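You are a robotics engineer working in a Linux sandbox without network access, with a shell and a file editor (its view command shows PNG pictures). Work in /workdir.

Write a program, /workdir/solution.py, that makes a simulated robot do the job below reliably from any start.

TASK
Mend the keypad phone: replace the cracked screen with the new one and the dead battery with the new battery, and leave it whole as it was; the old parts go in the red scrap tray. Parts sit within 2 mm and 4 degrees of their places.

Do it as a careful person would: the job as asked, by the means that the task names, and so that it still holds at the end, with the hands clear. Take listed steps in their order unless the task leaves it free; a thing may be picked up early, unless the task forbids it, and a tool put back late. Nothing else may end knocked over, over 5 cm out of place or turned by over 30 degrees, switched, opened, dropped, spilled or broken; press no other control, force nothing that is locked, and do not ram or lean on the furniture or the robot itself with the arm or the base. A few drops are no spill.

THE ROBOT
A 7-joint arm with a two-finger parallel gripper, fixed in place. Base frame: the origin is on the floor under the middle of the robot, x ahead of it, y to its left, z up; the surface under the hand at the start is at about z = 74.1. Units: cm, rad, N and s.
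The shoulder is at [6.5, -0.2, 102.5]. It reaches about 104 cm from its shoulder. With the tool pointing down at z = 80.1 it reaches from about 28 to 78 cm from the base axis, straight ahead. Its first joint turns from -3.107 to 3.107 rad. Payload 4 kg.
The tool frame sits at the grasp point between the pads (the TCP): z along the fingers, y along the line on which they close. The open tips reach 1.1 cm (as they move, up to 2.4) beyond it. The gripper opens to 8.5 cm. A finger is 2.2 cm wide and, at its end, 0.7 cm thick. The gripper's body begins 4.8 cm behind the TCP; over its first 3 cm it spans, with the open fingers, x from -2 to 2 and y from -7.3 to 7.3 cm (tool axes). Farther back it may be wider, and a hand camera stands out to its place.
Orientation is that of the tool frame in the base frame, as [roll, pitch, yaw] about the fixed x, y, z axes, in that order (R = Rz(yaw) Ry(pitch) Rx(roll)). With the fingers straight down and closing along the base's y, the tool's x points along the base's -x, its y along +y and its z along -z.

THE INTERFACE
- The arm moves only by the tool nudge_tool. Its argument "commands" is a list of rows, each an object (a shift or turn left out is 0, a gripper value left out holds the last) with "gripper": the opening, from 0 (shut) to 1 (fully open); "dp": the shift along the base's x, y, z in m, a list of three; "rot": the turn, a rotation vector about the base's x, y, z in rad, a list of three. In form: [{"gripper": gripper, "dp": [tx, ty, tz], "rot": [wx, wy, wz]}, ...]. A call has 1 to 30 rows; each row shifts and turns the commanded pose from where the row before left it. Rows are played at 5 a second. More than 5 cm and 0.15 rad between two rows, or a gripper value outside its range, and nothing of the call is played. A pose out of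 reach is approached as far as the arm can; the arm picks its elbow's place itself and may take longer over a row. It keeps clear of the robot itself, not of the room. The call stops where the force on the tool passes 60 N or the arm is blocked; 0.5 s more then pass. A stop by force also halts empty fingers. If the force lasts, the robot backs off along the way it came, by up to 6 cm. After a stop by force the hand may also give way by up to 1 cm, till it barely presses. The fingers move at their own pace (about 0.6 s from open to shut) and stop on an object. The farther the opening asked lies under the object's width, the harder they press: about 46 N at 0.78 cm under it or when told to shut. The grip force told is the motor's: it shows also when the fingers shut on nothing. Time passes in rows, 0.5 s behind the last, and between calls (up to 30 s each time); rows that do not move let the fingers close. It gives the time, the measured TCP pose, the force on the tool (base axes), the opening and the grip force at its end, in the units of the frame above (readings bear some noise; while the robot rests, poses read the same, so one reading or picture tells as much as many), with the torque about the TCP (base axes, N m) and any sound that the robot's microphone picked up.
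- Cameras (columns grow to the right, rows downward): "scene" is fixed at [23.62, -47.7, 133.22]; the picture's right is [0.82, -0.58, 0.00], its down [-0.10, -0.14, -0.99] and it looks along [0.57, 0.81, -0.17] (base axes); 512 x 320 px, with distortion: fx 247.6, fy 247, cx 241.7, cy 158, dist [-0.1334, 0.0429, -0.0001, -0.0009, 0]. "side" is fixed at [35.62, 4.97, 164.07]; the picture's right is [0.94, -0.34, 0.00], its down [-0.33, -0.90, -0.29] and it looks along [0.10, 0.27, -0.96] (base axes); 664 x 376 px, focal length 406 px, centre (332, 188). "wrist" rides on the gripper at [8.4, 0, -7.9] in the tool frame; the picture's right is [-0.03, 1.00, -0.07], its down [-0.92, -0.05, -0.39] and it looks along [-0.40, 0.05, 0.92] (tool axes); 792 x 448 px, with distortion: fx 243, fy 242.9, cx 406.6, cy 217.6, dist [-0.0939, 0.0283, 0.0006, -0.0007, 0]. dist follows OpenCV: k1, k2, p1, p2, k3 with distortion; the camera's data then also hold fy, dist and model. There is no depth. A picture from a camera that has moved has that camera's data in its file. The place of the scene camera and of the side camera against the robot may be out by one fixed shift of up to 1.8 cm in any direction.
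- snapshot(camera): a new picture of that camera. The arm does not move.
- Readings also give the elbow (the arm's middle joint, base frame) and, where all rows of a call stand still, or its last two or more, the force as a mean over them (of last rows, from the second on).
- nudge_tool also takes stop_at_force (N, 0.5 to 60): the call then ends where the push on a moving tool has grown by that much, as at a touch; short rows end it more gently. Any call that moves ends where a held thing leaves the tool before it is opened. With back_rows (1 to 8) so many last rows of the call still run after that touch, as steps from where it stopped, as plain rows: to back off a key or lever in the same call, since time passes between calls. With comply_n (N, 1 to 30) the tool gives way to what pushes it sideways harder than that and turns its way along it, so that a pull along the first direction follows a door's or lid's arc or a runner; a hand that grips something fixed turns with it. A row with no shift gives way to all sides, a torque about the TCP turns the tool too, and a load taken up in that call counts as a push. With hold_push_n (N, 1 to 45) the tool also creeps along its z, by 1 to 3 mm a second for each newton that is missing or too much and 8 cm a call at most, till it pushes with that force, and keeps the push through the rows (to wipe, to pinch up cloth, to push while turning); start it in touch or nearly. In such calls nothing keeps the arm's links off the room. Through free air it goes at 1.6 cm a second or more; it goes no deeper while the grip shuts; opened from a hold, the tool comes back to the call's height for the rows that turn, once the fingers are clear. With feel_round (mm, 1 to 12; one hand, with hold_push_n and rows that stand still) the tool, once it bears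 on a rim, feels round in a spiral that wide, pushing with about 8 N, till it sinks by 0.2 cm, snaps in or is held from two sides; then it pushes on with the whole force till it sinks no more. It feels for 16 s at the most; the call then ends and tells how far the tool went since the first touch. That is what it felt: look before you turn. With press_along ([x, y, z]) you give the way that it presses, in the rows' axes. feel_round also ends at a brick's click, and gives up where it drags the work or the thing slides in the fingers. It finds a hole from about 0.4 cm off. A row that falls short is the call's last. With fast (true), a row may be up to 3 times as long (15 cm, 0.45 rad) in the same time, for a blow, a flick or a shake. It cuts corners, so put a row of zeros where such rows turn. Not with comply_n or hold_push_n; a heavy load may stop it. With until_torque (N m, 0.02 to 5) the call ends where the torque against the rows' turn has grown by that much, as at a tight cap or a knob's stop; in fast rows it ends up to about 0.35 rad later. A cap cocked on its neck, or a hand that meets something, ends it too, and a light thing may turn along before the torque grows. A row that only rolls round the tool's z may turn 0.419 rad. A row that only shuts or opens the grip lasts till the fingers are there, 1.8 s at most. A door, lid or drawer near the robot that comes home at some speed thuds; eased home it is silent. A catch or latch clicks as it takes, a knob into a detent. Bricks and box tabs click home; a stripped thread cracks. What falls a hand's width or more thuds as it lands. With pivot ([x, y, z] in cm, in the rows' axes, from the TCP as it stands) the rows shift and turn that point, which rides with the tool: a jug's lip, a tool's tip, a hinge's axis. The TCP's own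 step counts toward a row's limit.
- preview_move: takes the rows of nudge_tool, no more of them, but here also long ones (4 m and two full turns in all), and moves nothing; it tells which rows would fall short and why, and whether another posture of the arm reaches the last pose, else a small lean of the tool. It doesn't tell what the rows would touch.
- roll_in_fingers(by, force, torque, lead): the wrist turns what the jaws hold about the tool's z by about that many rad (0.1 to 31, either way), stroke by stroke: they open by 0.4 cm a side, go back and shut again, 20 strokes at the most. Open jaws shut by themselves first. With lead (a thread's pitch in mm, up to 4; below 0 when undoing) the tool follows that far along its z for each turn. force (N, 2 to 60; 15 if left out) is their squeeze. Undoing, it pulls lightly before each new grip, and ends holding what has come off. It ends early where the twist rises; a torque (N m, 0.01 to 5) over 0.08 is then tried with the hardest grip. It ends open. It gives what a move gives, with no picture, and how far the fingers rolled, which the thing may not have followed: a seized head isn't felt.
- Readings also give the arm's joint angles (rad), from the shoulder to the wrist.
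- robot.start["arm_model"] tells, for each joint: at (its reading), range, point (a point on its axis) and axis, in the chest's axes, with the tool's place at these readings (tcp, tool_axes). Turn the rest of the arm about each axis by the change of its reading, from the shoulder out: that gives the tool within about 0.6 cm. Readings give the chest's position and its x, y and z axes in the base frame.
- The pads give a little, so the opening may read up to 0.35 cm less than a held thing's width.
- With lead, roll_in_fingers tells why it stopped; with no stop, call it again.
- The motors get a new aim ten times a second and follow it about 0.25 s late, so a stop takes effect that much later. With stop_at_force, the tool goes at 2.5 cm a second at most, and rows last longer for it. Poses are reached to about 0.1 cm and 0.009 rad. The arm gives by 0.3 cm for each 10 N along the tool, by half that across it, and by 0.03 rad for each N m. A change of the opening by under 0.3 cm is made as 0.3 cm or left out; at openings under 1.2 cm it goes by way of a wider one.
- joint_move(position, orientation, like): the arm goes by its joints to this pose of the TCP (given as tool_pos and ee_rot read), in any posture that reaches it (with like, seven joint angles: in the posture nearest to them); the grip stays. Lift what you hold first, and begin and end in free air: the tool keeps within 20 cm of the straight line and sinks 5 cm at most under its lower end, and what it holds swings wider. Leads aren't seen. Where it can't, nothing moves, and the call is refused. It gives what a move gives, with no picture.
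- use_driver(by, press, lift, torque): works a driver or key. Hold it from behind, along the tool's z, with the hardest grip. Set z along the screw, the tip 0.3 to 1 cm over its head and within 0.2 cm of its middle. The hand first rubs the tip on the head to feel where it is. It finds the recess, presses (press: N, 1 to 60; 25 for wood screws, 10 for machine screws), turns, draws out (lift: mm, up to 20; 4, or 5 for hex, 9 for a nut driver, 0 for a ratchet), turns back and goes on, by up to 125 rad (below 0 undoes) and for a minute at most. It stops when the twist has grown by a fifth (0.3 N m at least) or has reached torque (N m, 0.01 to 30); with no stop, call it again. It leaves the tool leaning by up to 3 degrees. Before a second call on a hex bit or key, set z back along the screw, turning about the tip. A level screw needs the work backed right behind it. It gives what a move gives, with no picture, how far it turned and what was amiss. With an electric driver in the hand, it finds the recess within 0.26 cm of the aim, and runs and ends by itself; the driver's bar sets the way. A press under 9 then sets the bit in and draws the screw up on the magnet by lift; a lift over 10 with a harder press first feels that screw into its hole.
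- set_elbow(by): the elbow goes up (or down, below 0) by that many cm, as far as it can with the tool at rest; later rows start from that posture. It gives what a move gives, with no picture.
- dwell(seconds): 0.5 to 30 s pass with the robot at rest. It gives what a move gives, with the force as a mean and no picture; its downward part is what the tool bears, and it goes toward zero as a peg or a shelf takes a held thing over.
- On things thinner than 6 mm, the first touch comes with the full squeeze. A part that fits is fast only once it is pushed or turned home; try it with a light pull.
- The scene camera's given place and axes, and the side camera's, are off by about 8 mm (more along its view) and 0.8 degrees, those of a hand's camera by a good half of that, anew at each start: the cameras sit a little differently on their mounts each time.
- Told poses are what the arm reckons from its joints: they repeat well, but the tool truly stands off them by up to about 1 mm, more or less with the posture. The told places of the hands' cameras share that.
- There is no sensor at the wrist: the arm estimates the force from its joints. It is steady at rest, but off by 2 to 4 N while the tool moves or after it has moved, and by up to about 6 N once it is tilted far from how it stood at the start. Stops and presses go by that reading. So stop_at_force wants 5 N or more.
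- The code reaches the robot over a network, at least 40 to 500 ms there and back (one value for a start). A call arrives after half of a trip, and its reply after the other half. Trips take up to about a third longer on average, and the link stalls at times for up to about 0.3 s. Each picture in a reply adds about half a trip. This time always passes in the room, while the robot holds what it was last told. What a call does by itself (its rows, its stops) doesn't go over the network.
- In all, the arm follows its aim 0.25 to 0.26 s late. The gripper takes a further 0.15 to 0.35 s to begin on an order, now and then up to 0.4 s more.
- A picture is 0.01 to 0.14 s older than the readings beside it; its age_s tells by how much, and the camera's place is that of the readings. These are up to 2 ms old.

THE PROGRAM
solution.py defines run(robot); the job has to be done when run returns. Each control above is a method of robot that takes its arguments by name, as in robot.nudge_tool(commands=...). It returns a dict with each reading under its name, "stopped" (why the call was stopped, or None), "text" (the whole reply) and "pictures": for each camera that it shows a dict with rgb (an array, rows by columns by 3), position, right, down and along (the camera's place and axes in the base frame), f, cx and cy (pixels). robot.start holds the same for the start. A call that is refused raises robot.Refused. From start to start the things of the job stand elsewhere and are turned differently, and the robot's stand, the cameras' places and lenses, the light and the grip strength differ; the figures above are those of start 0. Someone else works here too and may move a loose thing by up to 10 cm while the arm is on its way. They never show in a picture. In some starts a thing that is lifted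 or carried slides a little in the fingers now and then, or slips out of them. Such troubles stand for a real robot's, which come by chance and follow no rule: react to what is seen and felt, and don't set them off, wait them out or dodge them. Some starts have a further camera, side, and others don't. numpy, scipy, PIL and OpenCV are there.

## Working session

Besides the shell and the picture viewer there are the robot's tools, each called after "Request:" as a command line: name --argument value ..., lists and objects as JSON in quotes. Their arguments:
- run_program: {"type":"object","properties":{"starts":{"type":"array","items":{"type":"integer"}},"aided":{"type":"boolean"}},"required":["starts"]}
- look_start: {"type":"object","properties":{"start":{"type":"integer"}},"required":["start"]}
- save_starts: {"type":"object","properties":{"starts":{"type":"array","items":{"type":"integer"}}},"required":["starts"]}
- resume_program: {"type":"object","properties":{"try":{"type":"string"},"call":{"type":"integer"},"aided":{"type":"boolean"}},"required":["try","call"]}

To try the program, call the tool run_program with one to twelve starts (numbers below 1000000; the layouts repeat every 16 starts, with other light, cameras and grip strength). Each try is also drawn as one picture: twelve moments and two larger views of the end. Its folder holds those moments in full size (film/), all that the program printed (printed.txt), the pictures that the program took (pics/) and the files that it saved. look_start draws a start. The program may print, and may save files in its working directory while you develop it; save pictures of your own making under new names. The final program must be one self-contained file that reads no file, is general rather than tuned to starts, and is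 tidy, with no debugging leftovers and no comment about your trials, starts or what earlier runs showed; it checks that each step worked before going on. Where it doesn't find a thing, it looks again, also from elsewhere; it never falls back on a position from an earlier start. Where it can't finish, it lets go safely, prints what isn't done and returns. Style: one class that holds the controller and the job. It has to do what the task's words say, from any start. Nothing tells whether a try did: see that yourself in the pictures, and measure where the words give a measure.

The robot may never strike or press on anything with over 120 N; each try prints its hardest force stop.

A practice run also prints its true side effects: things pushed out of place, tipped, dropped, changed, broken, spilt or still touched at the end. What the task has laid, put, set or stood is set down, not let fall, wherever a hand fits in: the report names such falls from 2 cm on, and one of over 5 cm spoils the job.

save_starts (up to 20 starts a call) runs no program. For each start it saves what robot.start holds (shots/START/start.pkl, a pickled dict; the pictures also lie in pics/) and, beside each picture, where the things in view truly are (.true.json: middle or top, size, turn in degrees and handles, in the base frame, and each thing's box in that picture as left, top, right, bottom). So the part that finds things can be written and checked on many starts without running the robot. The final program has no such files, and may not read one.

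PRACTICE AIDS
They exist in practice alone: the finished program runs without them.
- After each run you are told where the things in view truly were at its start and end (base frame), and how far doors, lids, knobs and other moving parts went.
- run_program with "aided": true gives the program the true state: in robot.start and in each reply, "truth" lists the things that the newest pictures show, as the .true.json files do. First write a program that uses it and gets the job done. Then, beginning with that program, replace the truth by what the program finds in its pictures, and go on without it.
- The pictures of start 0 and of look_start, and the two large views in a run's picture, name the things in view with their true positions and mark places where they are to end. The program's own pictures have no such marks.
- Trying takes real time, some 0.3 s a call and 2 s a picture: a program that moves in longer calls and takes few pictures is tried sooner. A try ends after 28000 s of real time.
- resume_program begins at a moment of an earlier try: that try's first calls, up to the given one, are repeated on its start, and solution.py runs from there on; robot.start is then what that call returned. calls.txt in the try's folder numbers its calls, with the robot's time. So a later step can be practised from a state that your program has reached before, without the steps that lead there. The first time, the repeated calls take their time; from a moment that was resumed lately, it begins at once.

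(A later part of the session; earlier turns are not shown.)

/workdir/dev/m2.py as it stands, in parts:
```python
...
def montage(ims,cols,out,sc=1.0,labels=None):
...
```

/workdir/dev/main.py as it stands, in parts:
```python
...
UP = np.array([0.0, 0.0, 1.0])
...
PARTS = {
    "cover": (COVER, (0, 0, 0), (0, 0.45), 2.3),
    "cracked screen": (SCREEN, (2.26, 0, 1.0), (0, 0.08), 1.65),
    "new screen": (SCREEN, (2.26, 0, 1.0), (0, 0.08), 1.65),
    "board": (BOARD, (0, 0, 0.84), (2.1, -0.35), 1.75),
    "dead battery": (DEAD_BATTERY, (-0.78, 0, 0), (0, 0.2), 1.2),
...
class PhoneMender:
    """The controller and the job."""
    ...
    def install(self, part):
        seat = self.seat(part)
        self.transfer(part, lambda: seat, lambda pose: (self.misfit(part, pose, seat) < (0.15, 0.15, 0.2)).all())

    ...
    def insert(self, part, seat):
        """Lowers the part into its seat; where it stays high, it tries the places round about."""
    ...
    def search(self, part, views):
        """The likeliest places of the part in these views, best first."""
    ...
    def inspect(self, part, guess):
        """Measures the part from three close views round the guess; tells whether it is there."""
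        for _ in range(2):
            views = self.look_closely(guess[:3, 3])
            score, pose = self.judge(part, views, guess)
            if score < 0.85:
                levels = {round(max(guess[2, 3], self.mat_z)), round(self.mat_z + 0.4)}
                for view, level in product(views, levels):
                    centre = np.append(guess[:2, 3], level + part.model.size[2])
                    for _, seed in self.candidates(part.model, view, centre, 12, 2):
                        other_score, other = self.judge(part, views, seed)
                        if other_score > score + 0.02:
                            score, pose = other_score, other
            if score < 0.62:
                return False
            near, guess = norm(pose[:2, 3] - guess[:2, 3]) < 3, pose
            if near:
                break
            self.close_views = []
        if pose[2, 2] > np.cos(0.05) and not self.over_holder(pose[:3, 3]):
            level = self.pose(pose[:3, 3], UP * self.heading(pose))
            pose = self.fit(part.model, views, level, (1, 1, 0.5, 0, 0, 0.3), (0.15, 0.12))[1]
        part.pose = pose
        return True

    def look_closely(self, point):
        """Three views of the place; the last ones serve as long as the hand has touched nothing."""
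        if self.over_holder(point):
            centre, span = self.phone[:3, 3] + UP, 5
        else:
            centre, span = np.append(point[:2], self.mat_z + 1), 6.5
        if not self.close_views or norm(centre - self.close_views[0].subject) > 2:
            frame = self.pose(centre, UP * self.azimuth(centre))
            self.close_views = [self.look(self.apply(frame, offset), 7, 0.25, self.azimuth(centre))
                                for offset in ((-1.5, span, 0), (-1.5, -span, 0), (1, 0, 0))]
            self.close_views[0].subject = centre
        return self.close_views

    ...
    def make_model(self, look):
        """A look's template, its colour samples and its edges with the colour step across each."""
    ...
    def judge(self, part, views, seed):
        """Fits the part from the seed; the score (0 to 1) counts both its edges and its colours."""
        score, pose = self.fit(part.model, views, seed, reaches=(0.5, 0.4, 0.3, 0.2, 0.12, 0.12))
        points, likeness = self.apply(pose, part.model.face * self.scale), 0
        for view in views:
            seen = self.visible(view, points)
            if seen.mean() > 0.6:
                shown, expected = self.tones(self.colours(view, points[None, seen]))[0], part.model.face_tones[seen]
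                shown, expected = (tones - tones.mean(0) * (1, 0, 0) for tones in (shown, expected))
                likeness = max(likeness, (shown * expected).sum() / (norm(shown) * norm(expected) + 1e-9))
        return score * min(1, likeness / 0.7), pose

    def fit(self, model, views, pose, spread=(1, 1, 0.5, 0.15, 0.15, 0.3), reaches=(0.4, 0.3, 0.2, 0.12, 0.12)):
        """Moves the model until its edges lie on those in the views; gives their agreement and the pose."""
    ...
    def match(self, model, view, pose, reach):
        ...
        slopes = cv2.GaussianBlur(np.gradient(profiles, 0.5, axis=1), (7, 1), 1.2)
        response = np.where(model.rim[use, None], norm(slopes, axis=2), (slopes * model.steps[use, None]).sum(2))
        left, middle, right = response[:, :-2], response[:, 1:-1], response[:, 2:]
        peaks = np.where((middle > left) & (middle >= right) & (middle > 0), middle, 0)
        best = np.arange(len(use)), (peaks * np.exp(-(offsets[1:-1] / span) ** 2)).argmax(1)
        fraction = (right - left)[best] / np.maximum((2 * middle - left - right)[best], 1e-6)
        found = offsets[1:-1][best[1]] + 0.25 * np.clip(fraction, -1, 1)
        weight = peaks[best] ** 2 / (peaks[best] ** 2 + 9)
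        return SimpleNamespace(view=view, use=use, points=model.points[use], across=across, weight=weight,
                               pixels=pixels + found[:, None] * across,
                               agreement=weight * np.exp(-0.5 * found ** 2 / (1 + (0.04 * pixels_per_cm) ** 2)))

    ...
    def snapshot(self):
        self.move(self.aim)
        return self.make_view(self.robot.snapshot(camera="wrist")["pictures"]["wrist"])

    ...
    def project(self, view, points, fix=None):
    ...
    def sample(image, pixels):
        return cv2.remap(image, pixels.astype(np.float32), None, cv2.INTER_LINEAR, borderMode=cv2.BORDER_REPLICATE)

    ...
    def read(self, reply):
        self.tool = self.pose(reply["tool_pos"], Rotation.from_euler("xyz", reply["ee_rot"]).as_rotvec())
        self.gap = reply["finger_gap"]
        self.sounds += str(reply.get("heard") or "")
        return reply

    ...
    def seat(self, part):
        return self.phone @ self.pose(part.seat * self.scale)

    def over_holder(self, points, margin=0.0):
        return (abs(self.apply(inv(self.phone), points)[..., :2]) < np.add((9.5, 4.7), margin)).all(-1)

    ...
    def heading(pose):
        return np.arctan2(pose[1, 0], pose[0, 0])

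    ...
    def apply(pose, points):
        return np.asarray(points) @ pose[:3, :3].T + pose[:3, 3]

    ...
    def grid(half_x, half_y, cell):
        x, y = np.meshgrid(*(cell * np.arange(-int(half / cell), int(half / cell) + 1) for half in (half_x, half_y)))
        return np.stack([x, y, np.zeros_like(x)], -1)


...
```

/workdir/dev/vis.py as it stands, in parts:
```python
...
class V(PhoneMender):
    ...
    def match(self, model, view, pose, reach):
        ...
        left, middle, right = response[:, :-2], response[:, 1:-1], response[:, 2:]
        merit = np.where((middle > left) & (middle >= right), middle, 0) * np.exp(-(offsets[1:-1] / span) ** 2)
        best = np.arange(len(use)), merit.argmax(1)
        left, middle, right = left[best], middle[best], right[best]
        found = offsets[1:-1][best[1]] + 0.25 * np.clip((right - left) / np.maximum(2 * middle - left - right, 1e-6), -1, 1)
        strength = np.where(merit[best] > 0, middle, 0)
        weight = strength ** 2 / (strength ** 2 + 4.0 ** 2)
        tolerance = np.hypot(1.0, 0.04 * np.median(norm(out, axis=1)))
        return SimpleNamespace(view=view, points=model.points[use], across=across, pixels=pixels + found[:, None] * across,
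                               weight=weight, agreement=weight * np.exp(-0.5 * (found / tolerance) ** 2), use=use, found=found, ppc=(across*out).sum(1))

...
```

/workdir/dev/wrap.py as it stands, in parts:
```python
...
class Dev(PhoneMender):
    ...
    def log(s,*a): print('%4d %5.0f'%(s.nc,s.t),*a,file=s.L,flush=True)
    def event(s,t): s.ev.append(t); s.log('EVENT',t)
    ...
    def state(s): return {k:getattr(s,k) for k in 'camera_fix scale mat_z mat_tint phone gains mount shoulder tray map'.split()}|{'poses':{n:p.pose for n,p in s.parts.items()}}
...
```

```bash
cd /workdir && cat dev/wrap.py && ls runs && ls runs/012_start32 | head -30 && cat runs/012_start32/log.txt
```

```text
# ---------------------------------------------------------------- development wrapper
import pickle, time, traceback
np.set_printoptions(precision=3, suppress=True, linewidth=220)
def six(T): return np.r_[T[:3,3],Rotation.from_matrix(T[:3,:3]).as_rotvec()]
class Dev(PhoneMender):
    def __init__(s,robot):
        s.L=open('log.txt','w'); s.nv=0; s.truth={}; s.ev=[]; s.nc=-1; s.t=0
        super().__init__(robot)
    def log(s,*a): print('%4d %5.0f'%(s.nc,s.t),*a,file=s.L,flush=True)
    def event(s,t): s.ev.append(t); s.log('EVENT',t)
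    def read(s,o):
        s.nc+=1; s.t=o['time_s']; s.o=o; r=super().read(o)
        if o.get('heard'): s.log('heard',o['heard'],o['force'])
        if o['stopped'] or 'out of reach' in o['text']: s.event('stop@%d %s'%(s.nc,str(o['stopped'] or 'reach')[:50])); s.log(o['force'],o['tool_pos'],o['joint angles'],o['finger_gap'])
        return r
    def snapshot(s):
        s.move(s.aim); o=s.robot.snapshot(camera='wrist'); s.nc+=1
        for t in o.get('truth') or []: s.truth[t['name']]=t
        p=o['pictures']['wrist']; v=s.make_view(p); v.n=s.nv
        w=SimpleNamespace(**vars(v)); w.rgb=cv2.imencode('.png',p['rgb'])[1]; w.gains=s.gains; w.truth=o.get('truth'); w.held=s.held; w.call=s.nc
        pickle.dump(w,open('v%03d.pkl'%s.nv,'wb')); s.nv+=1
        return v
    def state(s): return {k:getattr(s,k) for k in 'camera_fix scale mat_z mat_tint phone gains mount shoulder tray map'.split()}|{'poses':{n:p.pose for n,p in s.parts.items()}}
    def calibrate(s,*a):
        r=super().calibrate(*a); s.log('calibrate',r,'scale %.3f'%s.scale,six(s.camera_fix),six(s.phone),'f',a[1].focal[0],s.truth.get('front cover'))
        if not r: s.event('calibration failed')
        return r
    def touch_cover(s):
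        r=super().touch_cover(); s.log('touch_cover dz %.3f'%(r-1.73*s.scale-s.phone[2,3]),s.o['force']); return r
    def judge(s,part,views,seed):
        r=super().judge(part,views,seed); s.sc.append(r[0]); return r
    sc=[]
    def inspect(s,part,guess):
        s.sc=[]; r=super().inspect(part,guess)
        t=s.truth.get({'cover':'front cover','board':'main board'}.get(part.name,part.name))
        s.log('inspect',part.name,r,'views',[v.n for v in s.close_views],'first %.2f best %.2f'%(s.sc[0],max(s.sc)),*(['seat' if s.over_holder(part.pose[:3,3]) else 'out',six(inv(s.seat(part))@part.pose),'h %.2f'%(part.pose[2,3]-s.mat_z),'moved',six(inv(guess)@part.pose)[:3]] if r else []),
              *(['true',s.apply(part.pose,UP*part.model.size[2]*s.scale/2)-t['centre']] if r and t else []))
        if not r: s.event('miss '+part.name)
        return r
    def plan_grasp(s,part,goal):
        g=super().plan_grasp(part,goal)
        s.log('grasp',part.name,None if g is None else six(g@s.pose(turn=(-np.pi,0,0))),'goal',six(inv(s.phone)@goal)); return g
    def pick(s,part,g):
        s.picks=getattr(s,'picks',0)+1
        r=super().pick(part,g); s.log('pick',part.name,r,'view',s.nv-1,'gap-w %.2f'%(s.gap-part.model.size[1]*s.scale),'ff',s.o['finger_force'],'lag %.2f'%s.lag(),s.o['force'],s.o['joint angles'])
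        if not r: s.event('pick failed '+part.name)
        return r
    def carry(s,part,g):
        r=super().carry(part,g)
        if not r: s.event('carry failed '+part.name)
        return r
    def fit(s,*a,**k):
        r=super().fit(*a,**k); s.fits.append(r); return r
    fits=[]
    def measure_held(s,part):
        s.fits=[]; h=s.held; r=super().measure_held(part); b=max(s.fits,key=lambda f:f[0]); f=s.fits[0]
        s.log('held',part.name,'view',s.nv-1,'first %.2f'%f[0],six(inv(s.tool@h)@f[1]),'best %.2f'%b[0],six(inv(s.tool@h)@b[1]),'gap-w %.2f'%(s.gap-part.model.size[1]*s.scale))
        if s.held is not h: s.event('slid %s %s'%(part.name,six(inv(h)@s.held)[[0,2,4]].round(2)))
        return r
    def move(s,goal,*a,**k):
        r=super().move(goal,*a,**k)
        if s.ins and k.get('step')==0.12: s.np+=1; s.log('  peck',six(inv(s.ins[0])@s.tool@s.held),s.o['force'])
        return r
    ins=None
    def insert(s,part,seat):
        s.ins=[seat]; s.np=0; r=super().insert(part,seat); s.ins=None; s.log('insert',part.name,s.o['joint angles'])
        if s.np>1: s.event('pecks %s %d'%(part.name,s.np))
        return r
    def set_down(s,part,spot):
        r=super().set_down(part,spot); s.log('set_down',part.name,six(inv(spot)@s.tool@s.held),s.o['force']); return r
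    def press_cover(s):
        s.event('press_cover'); return super().press_cover()
def run(robot):
    d=Dev(robot); t=time.process_time()
    try: d.mend()
    except Exception: traceback.print_exc(file=d.L); print(traceback.format_exc()[-600:])
    pickle.dump(d.state(),open('state.pkl','wb')); d.L.close()
    print('cpu %.0f'%(time.process_time()-t),'picks',getattr(d,'picks',0),'|'.join(d.ev)[:700])
002_start0
004_start0
005_start17
006_start17
007_start17
008_start21
009_start23
010_start32
010_start33
010_start34
010_start35
010_start36
010_start37
010_start38
010_start39
011_start17
011_start40
011_start41
011_start42
011_start43
011_start44
011_start45
011_start46
011_start47
012_start32
012_start35
012_start37
calls.txt
film
film.png
log.txt
pics
printed.txt
solution.py
state.pkl
v000.pkl
v001.pkl
v002.pkl
v003.pkl
v004.pkl
v005.pkl
v006.pkl
v007.pkl
v008.pkl
v009.pkl
v010.pkl
v011.pkl
v012.pkl
v013.pkl
v014.pkl
v015.pkl
v016.pkl
v017.pkl
v018.pkl
v019.pkl
v020.pkl
v021.pkl
  31    42 touch_cover dz -0.072 [-1.4, -0.9, 3.7]
  32    43 calibrate True scale 0.983 [ 0.267  0.362  0.268  0.002 -0.001  0.004] [43.396 37.087 77.427  0.     0.     0.801] f 231.3 {'name': 'front cover', 'centre': [43.4, 37.0, 78.4], 'size': [5.5, 12.5, 1.7], 'yaw': -44.0, 'tilt': 0, 'foot_top_z': [77.5, 79.2]}
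  53    63 inspect cover True views [10, 11, 12] first 0.81 best 0.81 seat [ 0.001  0.013  0.016 -0.005 -0.004 -0.   ] h 3.43 moved [0.001 0.013 0.016] true [-0.018  0.097 -0.106]
  53    63 grasp cover [ 0.     0.     2.479  0.     0.    -0.   ] goal [  8.    -14.     -3.416  -0.     -0.     -1.6  ]
  62    73 pick cover True view 13 gap-w -0.04 ff 85.4 lag 0.04 [0.4, -1.1, 0.3] [0.911, 0.782, 0.213, 1.552, -0.195, 0.824, 0.175]
  63    75 heard pop [0.6, -0.5, 0.1]
  67    81 held cover view 14 first 0.91 [-0.039 -0.004 -0.007 -0.     0.01   0.   ] best 0.91 [-0.039 -0.004 -0.007 -0.     0.01  -0.   ] gap-w -0.04
  73    87 set_down cover [ 0.01  -0.     0.053  0.001 -0.004  0.003] [0.7, 1.1, 4.9]
  87   101 inspect cover True views [15, 16, 17] first 0.89 best 0.89 out [  7.952 -14.001  -3.396  -0.     -0.     -1.596] h 0.02 moved [-0.007 -0.048 -0.032] true [-0.016  0.05  -0.118]
  96   108 inspect cracked screen True views [18, 19, 20] first 0.94 best 0.94 seat [-0.011 -0.     0.034 -0.001 -0.001  0.001] h 4.43 moved [-0.011 -0.     0.034] true [ 0.035  0.075 -0.034]
 111   124 grasp cracked screen [ 0.    -0.     2.378  0.    -0.     0.   ] goal [-5.253 22.349 -3.016  0.     0.     0.822]
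 121   135 pick cracked screen True view 26 gap-w -0.04 ff 86.1 lag -0.02 [-1.1, 0.2, 0.3] [0.894, 0.812, 0.199, 1.449, -0.185, 0.899, 0.161]
 126   140 held cracked screen view 27 first 0.96 [0.089 0.024 0.062 0.    0.001 0.   ] best 0.96 [ 0.087  0.024  0.058 -0.     0.002 -0.   ] gap-w -0.04
 132   147 set_down cracked screen [ 0.011 -0.087  0.043  0.001 -0.002 -0.001] [-1.2, -1.4, 6.6]
 146   158 inspect cracked screen True views [28, 29, 30] first 0.97 best 0.97 out [-7.422 22.261 -3.992  0.     0.     0.819] h 0.41 moved [-0.04  -0.012 -0.036] true [-0.006  0.05  -0.06 ]
 158   170 inspect cover True views [32, 33, 34] first 0.88 best 0.88 out [  7.938 -13.999  -3.383  -0.     -0.     -1.596] h 0.03 moved [-0.002 -0.014  0.012] true [-0.028  0.041 -0.105]
 167   176 inspect board True views [35, 36, 37] first 0.83 best 0.83 seat [-0.003  0.026 -0.025 -0.005 -0.001  0.   ] h 4.22 moved [-0.003  0.026 -0.025] true [-0.025  0.003 -0.193]
 167   176 grasp board [ 2.065 -0.     1.828 -0.    -0.    -0.   ] goal [  7.794 -19.652  -1.682  -0.     -0.     -1.596]
 180   190 pick board True view 38 gap-w -0.03 ff 85.0 lag 0.07 [0.9, -0.6, 1.7] [0.845, 0.813, 0.103, 1.463, -0.089, 0.866, 0.084]
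 185   197 held board view 39 first 0.91 [-0.093 -0.029 -0.001 -0.     0.024 -0.   ] best 0.91 [-0.093 -0.029 -0.001  0.     0.024  0.   ] gap-w -0.03
 193   205 set_down board [-0.003 -0.007 -0.014 -0.001 -0.002  0.004] [-0.4, -0.1, -0.1]
 207   218 inspect board True views [40, 41, 42] first 0.81 best 0.81 out [  7.765 -19.623  -2.741  -0.04   -0.066  -1.576] h 1.50 moved [-0.026 -0.023 -0.22 ] true [-0.015  0.006 -0.409]
 216   226 inspect dead battery True views [43, 44, 45] first 0.93 best 0.93 seat [-0.011 -0.018 -0.027 -0.003 -0.016  0.   ] h 3.39 moved [-0.011 -0.018 -0.027] true [-0.038  0.012 -0.106]
 219   229 grasp dead battery [ 0.    -0.     2.547 -0.     0.    -0.   ] goal [-1.113 18.465 -3.016  0.     0.     0.82 ]
 231   242 pick dead battery True view 47 gap-w -0.05 ff 86.1 lag -0.03 [0.9, -1.9, 0.5] [0.84, 0.759, 0.098, 1.593, -0.094, 0.778, 0.098]
 236   247 held dead battery view 48 first 0.88 [ 0.028 -0.014  0.073  0.    -0.002  0.   ] best 0.88 [ 0.027 -0.014  0.072 -0.    -0.002  0.   ] gap-w -0.05
 242   253 set_down dead battery [ 0.042 -0.048  0.028 -0.002 -0.002  0.   ] [-1.0, -0.8, 4.8]
 256   265 inspect dead battery True views [49, 50, 51] first 0.94 best 0.94 out [-0.335 18.393 -3.08   0.     0.     0.821] h 0.34 moved [-0.087 -0.008 -0.091] true [-0.077 -0.    -0.159]
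 280   293 inspect new battery True views [57, 58, 59] first 0.95 best 0.95 out [ -6.652 -21.773  -2.657  -0.078  -0.302  -0.4  ] h 0.76 moved [0.445 0.017 0.346] true [-0.05   0.064 -0.155]
 280   293 grasp new battery [0.034 0.    2.645 0.    0.1   0.   ] goal [-0.767  0.     0.     0.     0.    -0.   ]
 289   303 pick new battery True view 60 gap-w -0.00 ff 85.9 lag 0.03 [-0.6, -1.7, -0.5] [0.414, 0.703, 0.12, 1.899, -0.234, 0.34, 0.286]
 294   310 held new battery view 61 first 0.82 [-0.097  0.015 -0.068 -0.     0.012 -0.   ] best 0.82 [-0.097  0.016 -0.069  0.     0.012 -0.   ] gap-w -0.00
 301   317   peck [-0.024  0.015  0.074  0.002 -0.004 -0.001] [-0.7, -4.7, 5.6]
 301   317 insert new battery [0.846, 0.82, 0.119, 1.45, -0.101, 0.972, 0.099]
 315   328 inspect new battery True views [62, 63, 64] first 0.93 best 0.93 seat [ 0.01   0.039 -0.014 -0.01  -0.013 -0.   ] h 3.40 moved [ 0.033  0.024 -0.088] true [-0.065  0.07  -0.093]
 324   336 inspect board True views [65, 66, 67] first 0.81 best 0.81 out [  7.764 -19.631  -2.775  -0.042  -0.059  -1.578] h 1.47 moved [ 0.006 -0.001 -0.034] true [-0.009 -0.001 -0.443]
 324   336 grasp board [2.065 0.    1.828 0.    0.    0.   ] goal [-0.     0.     0.826  0.     0.    -0.   ]
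 336   352 pick board True view 68 gap-w -0.06 ff 85.9 lag -0.04 [-0.4, -0.9, -0.2] [0.691, 1.075, 0.529, 1.065, -0.461, 1.079, -0.983]
 341   360 held board view 69 first 0.80 [-0.051  0.003 -0.073  0.     0.013  0.   ] best 0.86 [-0.039  0.009  0.191 -0.     0.078 -0.   ] gap-w -0.06
 341   360 EVENT slid board [-0.04  0.19  0.08]
 348   367   peck [-0.037  0.     0.013  0.006  0.003 -0.002] [0.7, -1.8, 3.1]
 348   367 insert board [0.846, 0.775, 0.117, 1.559, -0.131, 0.74, 0.126]
 362   377 inspect board True views [70, 71, 72] first 0.83 best 0.84 seat [-0.032  0.008 -0.004  0.001 -0.001 -0.006] h 4.24 moved [ 0.005  0.008 -0.017] true [-0.033  0.07  -0.172]
 362   377 inspect microphone False views [70, 71, 72] first 0.61 best 0.63
 362   377 EVENT miss microphone
 374   391 inspect microphone False views [70, 71, 72] first 0.09 best 0.56
 374   391 EVENT miss microphone
 383   405 inspect microphone False views [77, 78, 79] first 0.14 best 0.54
 383   405 EVENT miss microphone
 392   414 inspect microphone False views [80, 81, 82] first 0.19 best 0.54
 392   414 EVENT miss microphone
 413   440 inspect microphone False views [87, 88, 89] first 0.09 best 0.50
 413   440 EVENT miss microphone
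 422   450 inspect microphone False views [90, 91, 92] first 0.24 best 0.57
 422   450 EVENT miss microphone
 431   459 inspect microphone True views [93, 94, 95] first 0.51 best 0.69 out [ -1.094 -15.092  -3.801  -0.355  -1.257  -0.231] h 0.60 moved [-0.073 -0.058  0.191] true [  9.994 -11.382  -4.032]
 431   459 grasp microphone None goal [-5.428  0.     0.983  0.     0.    -0.   ]
 443   473 inspect microphone True views [93, 94, 95] first 0.66 best 0.66 out [ -1.1   -15.094  -3.836  -0.362  -1.242  -0.199] h 0.56 moved [-0.035  0.001 -0.004] true [  9.992 -11.389  -4.064]
 443   473 grasp microphone None goal [ 5.    11.    -3.416  0.     0.     0.   ]
```

```bash
cd /workdir && cat dev/m2.py && cat > dev/ld.py <<'EOF'
import sys,pickle,glob,cv2,numpy as np,importlib
sys.path.insert(0,'/workdir/dev')
from types import SimpleNamespace
from numpy.linalg import inv,norm
from scipy.spatial.transform import Rotation
import main
from m2 import montage
np.set_printoptions(precision=3, suppress=True, linewidth=220)
def six(T): return np.r_[T[:3,3],Rotation.from_matrix(T[:3,:3]).as_rotvec()]
def load(run):
    run=glob.glob('/workdir/runs/'+run)[-1]
    st=pickle.load(open(run+'/state.pkl','rb'))
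    m=main.PhoneMender.__new__(main.PhoneMender)
    for k,v in st.items(): setattr(m,k,v)
    m.parts=m.make_parts() if hasattr(m,'make_parts') else {name: SimpleNamespace(name=name, model=m.make_model(look), seat=np.array(seat),grip=grip, lane=lane, pose=None) for name, (look, seat, grip, lane) in main.PARTS.items()}
    m.run=run
    return m
def view(m,n):
    v=pickle.load(open(m.run+'/v%03d.pkl'%n,'rb'))
    v.raw=cv2.imdecode(v.rgb,1); v.rgb=v.raw.astype(np.float32)*v.gains; v.n=n
    v.T={t['name']:t for t in v.truth or []}
    return v
def rect(m,v,pose,hx,hy,cell=0.02,z=0):
    pts=m.apply(pose,m.grid(hx,hy,cell)+(0,0,z))
    return np.clip(m.sample(v.rgb,m.project(v,pts)),0,255).astype(np.uint8)[::-1]
EOF
cat > /tmp/a.py <<'EOF'
from ld import *
m=load('012_start32')
for n in (35,39,40,65,68,69,70):
    v=view(m,n); print(n,{k:(t['centre'],t['tilt'],t['foot_top_z']) for k,t in v.T.items() if k in('main board','front cover','microphone')})
montage([view(m,n).raw for n in (40,41,42,69,70,72)],2,'/workdir/tmp/a.png',1.0,None)
EOF
cd dev && cp /tmp/a.py a.py && python a.py
```

```text
import sys,cv2,numpy as np,pickle,os,glob
def montage(ims,cols,out,sc=1.0,labels=None):
    r=[]
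    for i,im in enumerate(ims):
        im=np.ascontiguousarray(np.clip(im,0,255).astype(np.uint8)[:,:,::-1])
        im=cv2.resize(im,None,fx=sc,fy=sc,interpolation=cv2.INTER_CUBIC if sc>=1 else cv2.INTER_AREA).copy()
        if labels: cv2.putText(im,str(labels[i]),(5,15),0,0.5,(0,255,255),1)
        r.append(im)
    H=max(i.shape[0] for i in r);W=max(i.shape[1] for i in r)
    r=[np.pad(i,((0,H-i.shape[0]),(0,W-i.shape[1]),(0,0))) for i in r]
    while len(r)%cols: r.append(np.zeros_like(r[0]))
    cv2.imwrite(out,np.vstack([np.hstack(r[i:i+cols]) for i in range(0,len(r),cols)]))
if __name__=='__main__':
    out,cols,sc,starts,names=sys.argv[1:6]; ims=[];lab=[]
    for s in starts.split(','):
        d=pickle.load(open(sorted(glob.glob(f'runs/*_start{s}/data.pkl'))[-1],'rb'))
        for n in names.split(','): ims.append(d['views'][n].rgb); lab.append(f'{s} {n} f{d["views"][n].focal[0]:.0f}')
    montage(ims,int(cols),out,float(sc),lab)
35 {'main board': ([43.4, 37.1, 78.5], 0, [78.3, 78.7]), 'microphone': ([39.6, 33.1, 78.7], 0, [78.5, 78.9]), 'front cover': ([59.0, 33.0, 75.0], 0, [74.1, 75.8])}
39 {'main board': ([62.9, 28.9, 79.4], 1, [79.2, 79.6]), 'microphone': ([59.0, 32.8, 79.6], 1, [79.4, 79.9]), 'front cover': ([59.0, 33.0, 75.0], 0, [74.1, 75.8])}
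40 {'main board': ([62.9, 29.0, 76.0], 0, [75.8, 76.1]), 'microphone': ([59.1, 32.8, 76.2], 0, [76.0, 76.4]), 'front cover': ([59.0, 33.0, 75.0], 0, [74.1, 75.8])}
65 {'main board': ([62.9, 29.0, 76.0], 0, [75.8, 76.1]), 'microphone': ([59.1, 32.8, 76.2], 0, [76.0, 76.4]), 'front cover': ([59.0, 33.0, 75.0], 0, [74.1, 75.8])}
68 {'main board': ([62.9, 29.0, 76.0], 0, [75.8, 76.1]), 'microphone': ([59.1, 32.8, 76.2], 0, [76.0, 76.4]), 'front cover': ([59.0, 33.0, 75.0], 0, [74.1, 75.8])}
69 {'main board': ([43.5, 37.0, 79.6], 4, [79.0, 80.2]), 'microphone': ([39.7, 33.1, 80.2], 4, [79.9, 80.4]), 'front cover': ([59.0, 33.0, 75.0], 0, [74.1, 75.8])}
70 {'main board': ([43.4, 37.0, 78.5], 0, [78.3, 78.7]), 'microphone': ([39.5, 33.2, 78.7], 0, [78.5, 78.9]), 'front cover': ([59.0, 33.0, 75.0], 0, [74.1, 75.8])}
```

View /workdir/tmp/a.png

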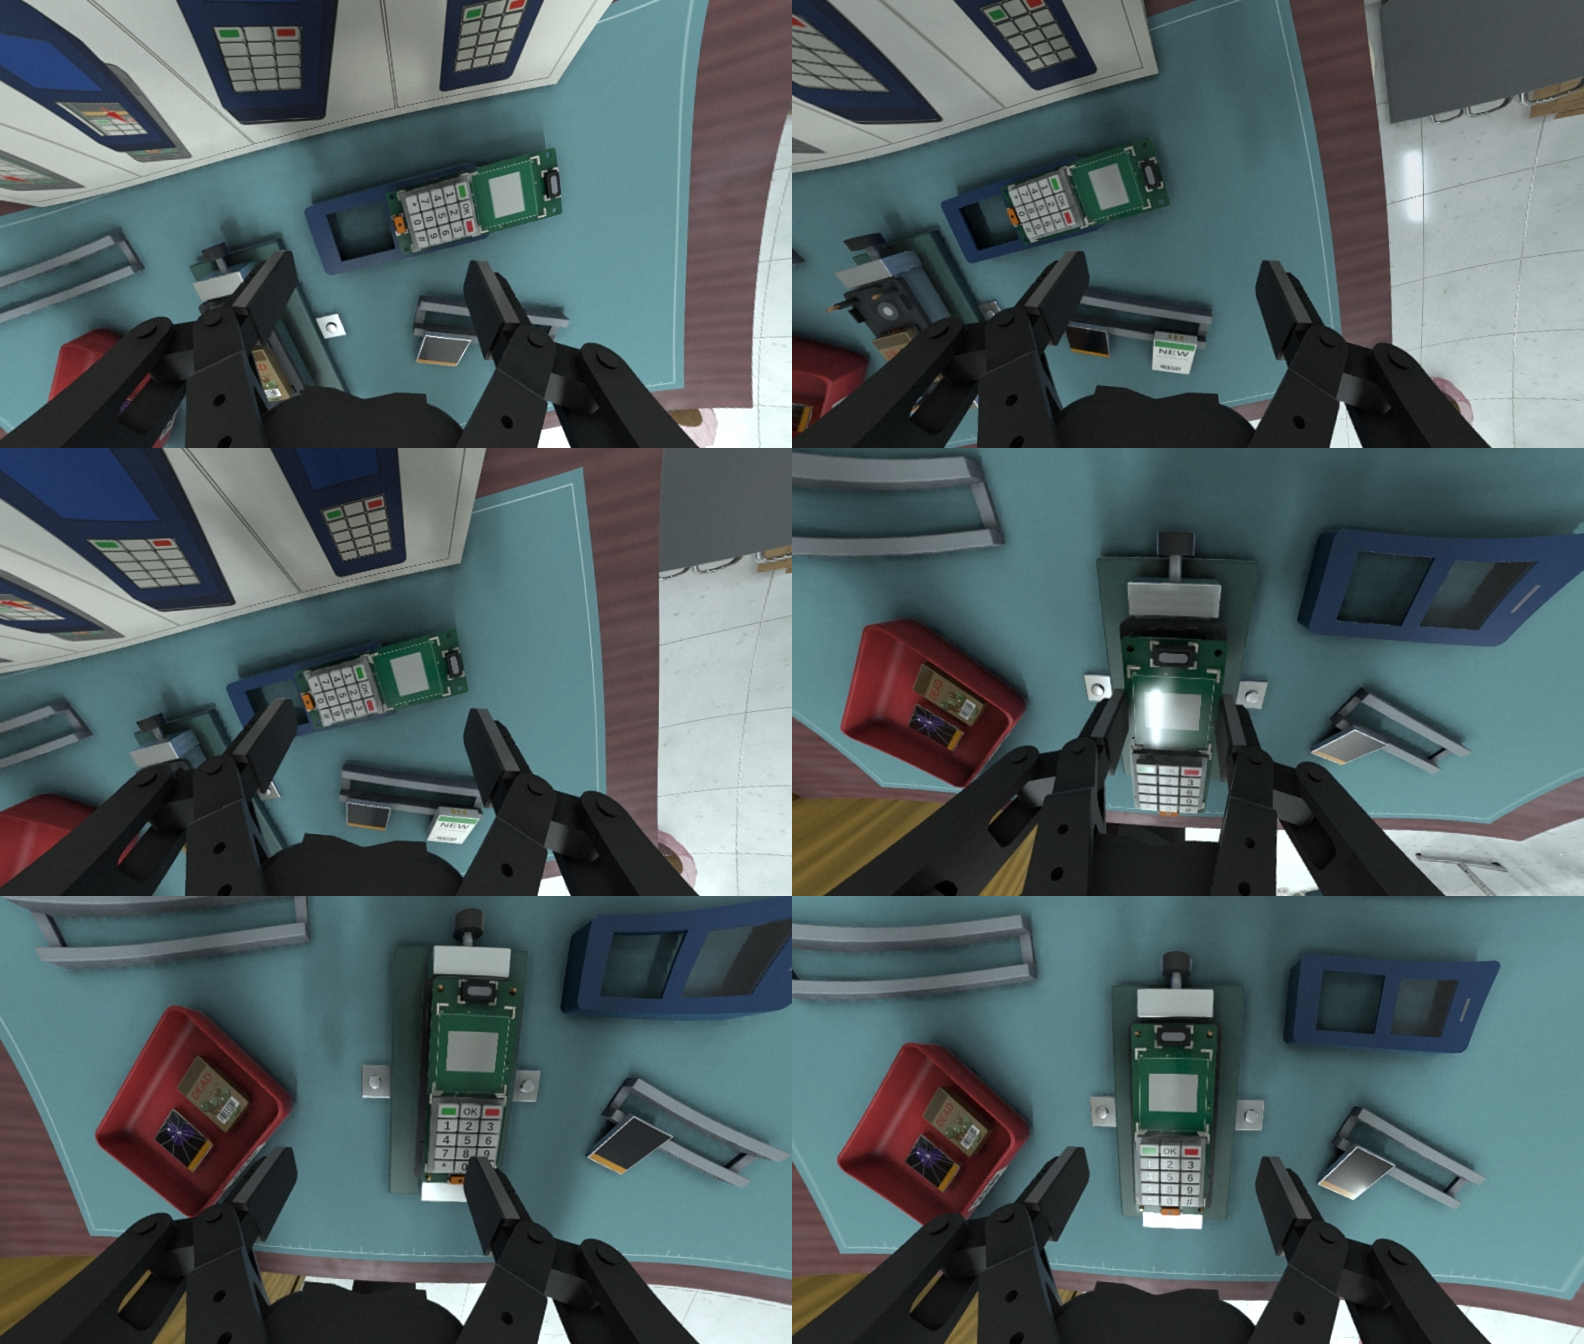

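```bash
cd /workdir && python - <<'EOF'
p='dev/main.py'; s=open(p).read()
s=s.replace('''        if pose[2, 2] > np.cos(0.05) and not self.over_holder(pose[:3, 3]):
            level = self.pose(pose[:3, 3], UP * self.heading(pose))
            pose = self.fit(part.model, views, level, (1, 1, 0.5, 0, 0, 0.3), (0.15, 0.12))[1]
        part.pose = pose
        return True
''','''        part.pose = pose
        return True
''')
s=s.replace('''        score, pose = self.fit(part.model, views, seed, reaches=(0.5, 0.4, 0.3, 0.2, 0.12, 0.12))
''','''        score, pose = self.fit(part.model, views, seed, reaches=(0.5, 0.4, 0.3, 0.2, 0.12, 0.12))
        level_score, level = self.fit(part.model, views, self.pose(pose[:3, 3], UP * self.heading(pose)),
                                      (1, 1, 0.5, 0, 0, 0.3), (0.3, 0.2, 0.12, 0.12))
        if level_score > score - 0.02:
            score, pose = level_score, level
''')
s=s.replace('''        if self.over_holder(point):
            centre, span = self.phone[:3, 3] + UP, 5
        else:
            centre, span = np.append(point[:2], self.mat_z + 1), 6.5
        if not self.close_views or norm(centre - self.close_views[0].subject) > 2:''','''        level, span = (self.phone[2, 3], 5) if self.over_holder(point) else (self.mat_z, 6.5)
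        centre = np.append(point[:2], level + 1)
        if not self.close_views or norm(centre - self.close_views[0].subject) > 3.2:''')
s=s.replace("SimpleNamespace(view=view, use=use, points","SimpleNamespace(view=view, points")
open(p,'w').write(s)
p='dev/wrap.py'; s=open(p).read()
s=s.replace('''    def press_cover(s):''','''    def install(s,part):
        if part.name in ('microphone','earpiece','keypad'): s.inspect(part,s.seat(part))
        else: super().install(part)
    def press_cover(s):''')
s=s.replace('''        if not r: s.event('pick failed '+part.name)
''','''        if not r: s.event('pick failed '+part.name)
        else: s.snapshot(); s.log('gripped',part.name,'view',s.nv-1)
''')
open(p,'w').write(s)
EOF
cat > dev/a.py <<'EOF'
from ld import *
import re
for run in ('012_start32','012_start35','012_start37'):
    m=load(run)
    for l in open(m.run+'/log.txt'):
        g=re.search(r'inspect (.*) True views \[(.*?)\].*?(seat|out) \[(.*?)\]',l)
        if not g: continue
        part=m.parts[g[1]]; vs=[view(m,int(n)) for n in g[2].split(',')]; x=np.array(g[4].split(),float)
        seed=m.seat(part)@m.pose(x[:3],x[3:])
        s0=m.fit(part.model,vs,seed)[0]
        sc,p=m.judge(part,vs,seed)
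        t=[v.T[k] for v in vs for k in v.T if k=={'cover':'front cover','board':'main board'}.get(part.name,part.name)]
        print(run[-2:],'%-15s'%part.name,'%.2f %.2f'%(s0,sc),'tilt %.3f -> %.3f'%(np.arccos(seed[2,2].clip(-1,1)),np.arccos(p[2,2].clip(-1,1))),t[0]['tilt'] if t else None,six(inv(seed)@p)[:3], six(inv(m.seat(part))@p)[:3] if g[3]=='seat' else 'h %.2f'%(p[2,3]-m.mat_z))
EOF
cd dev && time python a.py
```

```text
32 cover           0.81 0.83 tilt 0.006 -> 0.000 0 [ 0.007  0.004 -0.004] [0.008 0.017 0.012]
32 cover           0.89 0.89 tilt 0.000 -> 0.000 0 [ 0. -0.  0.] h 0.02
32 cracked screen  0.94 0.94 tilt 0.001 -> 0.000 0 [ 0.  0. -0.] [-0.011  0.     0.034]
32 cracked screen  0.97 0.96 tilt 0.000 -> 0.000 0 [ 0. -0. -0.] h 0.41
32 cover           0.88 0.87 tilt 0.000 -> 0.000 0 [ 0. -0. -0.] h 0.03
32 board           0.83 0.83 tilt 0.005 -> 0.000 0 [ 0.001 -0.001 -0.001] [-0.002  0.025 -0.026]
32 board           0.81 0.80 tilt 0.069 -> 0.000 0 [0.01  0.051 0.254] h 1.76
32 dead battery    0.93 0.93 tilt 0.016 -> 0.000 0 [-0.01   0.002 -0.008] [-0.021 -0.016 -0.035]
32 dead battery    0.94 0.94 tilt 0.000 -> 0.000 0 [0. 0. 0.] h 0.34
32 new battery     0.95 0.95 tilt 0.310 -> 0.310 17 [-0.     0.     0.001] h 0.76
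32 new battery     0.93 0.93 tilt 0.016 -> 0.000 0 [-0.009  0.004 -0.007] [ 0.001  0.043 -0.021]
32 board           0.81 0.80 tilt 0.065 -> 0.000 0 [0.007 0.046 0.232] h 1.70
32 board           0.83 0.84 tilt 0.001 -> 0.000 0 [-0.    -0.003  0.007] [-0.032  0.005  0.003]
32 microphone      0.66 0.66 tilt 1.303 -> 1.291 0 [-0.036  0.001 -0.005] h 0.56
32 microphone      0.66 0.66 tilt 1.291 -> 1.293 0 [0.003 0.001 0.   ] h 0.57
35 cover           0.84 0.84 tilt 0.001 -> 0.000 0 [ 0.001  0.001 -0.   ] [0.001 0.001 0.011]
35 cover           0.79 0.79 tilt 0.000 -> 0.000 0 [0. 0. 0.] h 0.02
35 cracked screen  0.94 0.94 tilt 0.006 -> 0.000 0 [0.    0.    0.001] [ 0.017 -0.001  0.027]
35 cracked screen  0.96 0.95 tilt 0.000 -> 0.000 0 [ 0. -0. -0.] h 0.47
35 cover           0.78 0.77 tilt 0.000 -> 0.000 0 [-0.     0.    -0.001] h 0.02
35 board           0.76 0.68 tilt 0.016 -> 0.000 0 [0.002 0.    0.026] [ 0.001  0.039 -0.071]
35 board           0.82 0.72 tilt 0.000 -> 0.000 0 [ 0.001  0.    -0.001] h 1.63
35 dead battery    0.91 0.91 tilt 0.019 -> 0.000 0 [-0.01   0.003 -0.009] [ 0.008  0.007 -0.039]
35 dead battery    0.90 0.89 tilt 0.000 -> 0.000 0 [ 0. -0. -0.] h 0.39
35 new battery     0.94 0.94 tilt 0.358 -> 0.359 20 [-0. -0. -0.] h 1.02
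35 new battery     0.89 0.89 tilt 0.015 -> 0.000 0 [-0.006  0.004 -0.005] [ 0.016  0.002 -0.054]
35 board           0.82 0.72 tilt 0.000 -> 0.000 0 [-0. -0.  0.] h 1.61
35 board           0.76 0.67 tilt 0.009 -> 0.000 0 [ 0.002  0.005 -0.022] [ 0.047 -0.033 -0.04 ]
35 microphone      0.84 0.88 tilt 0.115 -> 0.000 0 [-0.021  0.036  0.008] [ 0.038 -0.027  0.053]
35 earpiece        0.82 0.81 tilt 0.181 -> 0.000 0 [ 0.078 -0.011 -0.02 ] [ 0.037 -0.002 -0.076]
35 keypad          0.91 0.85 tilt 0.004 -> 0.000 0 [-0.003 -0.002 -0.   ] [ 0.045 -0.023  0.008]
35 new screen      0.97 0.97 tilt 0.000 -> 0.000 0 [-0.  0. -0.] h 0.07
35 new screen      0.93 0.93 tilt 0.007 -> 0.000 0 [-0.    -0.    -0.001] [0.034 0.004 0.025]
35 cover           0.79 0.79 tilt 0.000 -> 0.000 0 [ 0. -0. -0.] h -0.02
35 cover           0.86 0.86 tilt 0.002 -> 0.000 0 [ 0.001  0.002 -0.001] [ 0.012  0.007 -0.02 ]
37 cover           0.81 0.82 tilt 0.010 -> 0.000 0 [-0.002  0.005 -0.003] [ 0.014  0.002 -0.024]
37 cover           0.85 0.85 tilt 0.000 -> 0.000 0 [-0. -0. -0.] h 0.02
37 cracked screen  0.95 0.95 tilt 0.005 -> 0.000 0 [-0.001 -0.     0.002] [-0.014 -0.01   0.01 ]
37 cracked screen  0.96 0.96 tilt 0.000 -> 0.000 0 [ 0. -0.  0.] h 0.41
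37 cover           0.86 0.86 tilt 0.000 -> 0.000 0 [-0.  0.  0.] h -0.02
37 board           0.83 0.85 tilt 0.003 -> 0.000 0 [-0.002 -0.003  0.004] [ 0.002 -0.056 -0.038]
37 board           0.85 0.84 tilt 0.000 -> 0.000 0 [ 0.    -0.     0.002] h 1.82
37 dead battery    0.94 0.94 tilt 0.011 -> 0.000 0 [-0.006  0.    -0.002] [-0.019 -0.01  -0.063]
37 dead battery    0.94 0.94 tilt 0.000 -> 0.000 0 [ 0.     0.001 -0.   ] h 0.36
37 new battery     0.92 0.92 tilt 0.267 -> 0.267 14 [0. 0. 0.] h 0.80
37 new battery     0.94 0.93 tilt 0.008 -> 0.000 0 [-0.004  0.001 -0.002] [-0.004  0.    -0.054]
37 board           0.85 0.83 tilt 0.000 -> 0.000 0 [-0.001  0.     0.   ] h 1.80
37 board           0.85 0.84 tilt 0.005 -> 0.000 0 [ 0.003 -0.003  0.009] [ 0.039 -0.029 -0.028]
37 microphone      0.85 0.85 tilt 0.257 -> 0.268 0 [ 0.004  0.001 -0.001] [ 0.181 -0.026  0.123]
37 microphone      0.86 0.86 tilt 0.261 -> 0.274 0 [0.006 0.    0.001] [0.06  0.017 0.139]
37 microphone      0.86 0.86 tilt 0.248 -> 0.250 4 [ 0.001  0.    -0.001] [ 0.073 -0.076  0.105]
37 microphone      0.87 0.85 tilt 0.176 -> 0.000 10 [-0.073 -0.065 -0.027] [-0.053  0.019  0.035]
37 microphone      0.87 0.86 tilt 0.125 -> 0.000 11 [-0.047  0.034 -0.009] [0.018 0.023 0.036]
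37 earpiece        0.89 0.89 tilt 0.024 -> 0.000 0 [ 0.009  0.004 -0.004] [ 0.055 -0.066 -0.116]
37 keypad          0.93 0.86 tilt 0.001 -> 0.000 0 [ 0.     0.001 -0.001] [ 0.035 -0.053 -0.028]
37 new screen      0.97 0.97 tilt 0.000 -> 0.000 0 [-0.  0.  0.] h 0.01
37 new screen      0.95 0.95 tilt 0.005 -> 0.000 0 [-0.001 -0.     0.001] [0.021 0.02  0.008]
37 cover           0.85 0.84 tilt 0.000 -> 0.000 0 [0.    0.    0.001] h -0.02
37 cover           0.80 0.81 tilt 0.004 -> 0.000 0 [-0.005  0.    -0.001] [ 0.003 -0.017 -0.034]
real	0m8.770s
user	0m8.404s
sys	0m0.236s
```

```bash
cd /workdir && grep -h "inspect board\|calibrate" runs/012_start3[57]/log.txt | cut -c1-200; cat > dev/a.py <<'EOF'
from ld import *
import re
ims=[];lab=[]
for run in ('012_start32','012_start35','012_start37'):
    m=load(run); k=0
    for l in open(m.run+'/log.txt'):
        g=re.search(r'inspect (board) True views \[(.*?)\].*?(seat|out) \[(.*?)\]',l)
        if not g: continue
        k+=1
        if k>2: break
        part=m.parts[g[1]]; vs=[view(m,int(n)) for n in g[2].split(',')]; x=np.array(g[4].split(),float)
        seed=m.seat(part)@m.pose(x[:3],x[3:])
        sc,p=m.judge(part,vs,seed)
        S=np.diag([m.scale]*3+[1])
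        for v in vs[:1] if k==2 else vs[1:2]:
            im=rect(m,v,p@S,6.4,2.8,1/64,0.16).copy()
            for x in range(-6,7): cv2.line(im,(int(409+64*x),0),(int(409+64*x),8),(255,255,0),1)
            for y in range(-2,3): cv2.line(im,(0,int(179+64*y)),(8,int(179+64*y)),(255,255,0),1)
            ims.append(im); lab.append(run[-2:]+' %d'%v.n)
montage(ims,2,'/workdir/tmp/a.png',1.0,lab)
EOF
cd dev && time python a.py
```

```text
  37    46 calibrate True scale 0.950 [ 0.054 -0.672 -0.039 -0.007 -0.003 -0.001] [52.178 42.844 76.472  0.     0.     0.637] f 390.7 {'name': 'front cover', 'centre': [52.2, 42.8, 77.3], 'size': [5.3
 177   188 inspect board True views [36, 37, 38] first 0.67 best 0.69 seat [ 0.     0.038 -0.097 -0.011 -0.011 -0.001] h 4.11 moved [ 0.     0.038 -0.097] true [-0.045  0.074 -0.251]
 217   230 inspect board True views [41, 42, 43] first 0.73 best 0.73 out [  5.51  -12.967  -2.58    0.      0.     -0.   ] h 1.63 moved [ 0.017  0.001 -0.016] true [-0.082  0.095 -0.134]
 335   353 inspect board True views [66, 67, 68] first 0.73 best 0.73 out [  5.527 -12.959  -2.596   0.      0.     -0.   ] h 1.61 moved [ 0.017  0.007 -0.016] true [-0.072  0.111 -0.15 ]
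 374   395 inspect board True views [71, 72, 73] first 0.68 best 0.68 seat [ 0.045 -0.038 -0.018 -0.007  0.005  0.002] h 4.19 moved [ 0.096 -0.045  0.085] true [-0.063  0.04  -0.172]
  35    45 calibrate True scale 1.084 [-0.139  0.296  0.713  0.001  0.013 -0.   ] [44.765 41.72  77.429  0.     0.     0.783] f 225.8 {'name': 'front cover', 'centre': [44.8, 41.7, 78.4], 'size': [6.0
 176   182 inspect board True views [35, 36, 37] first 0.83 best 0.85 seat [ 0.004 -0.053 -0.042  0.002  0.002 -0.   ] h 4.31 moved [ 0.004 -0.053 -0.042] true [ 0.006 -0.015 -0.216]
 212   220 inspect board True views [40, 41, 42] first 0.84 best 0.84 out [  6.054 -13.262  -2.534   0.      0.     -0.2  ] h 1.81 moved [ 0.004  0.016 -0.025] true [-0.087 -0.005 -0.208]
 333   341 inspect board True views [65, 66, 67] first 0.84 best 0.84 out [  6.056 -13.265  -2.552   0.      0.     -0.2  ] h 1.80 moved [ 0.002 -0.002 -0.018] true [-0.084 -0.006 -0.226]
 372   381 inspect board True views [70, 71, 72] first 0.84 best 0.86 seat [ 0.036 -0.026 -0.037  0.004 -0.003 -0.001] h 4.31 moved [ 0.049 -0.02  -0.002] true [ 0.009 -0.073 -0.211]
real	0m1.397s
user	0m1.497s
sys	0m0.100s
```

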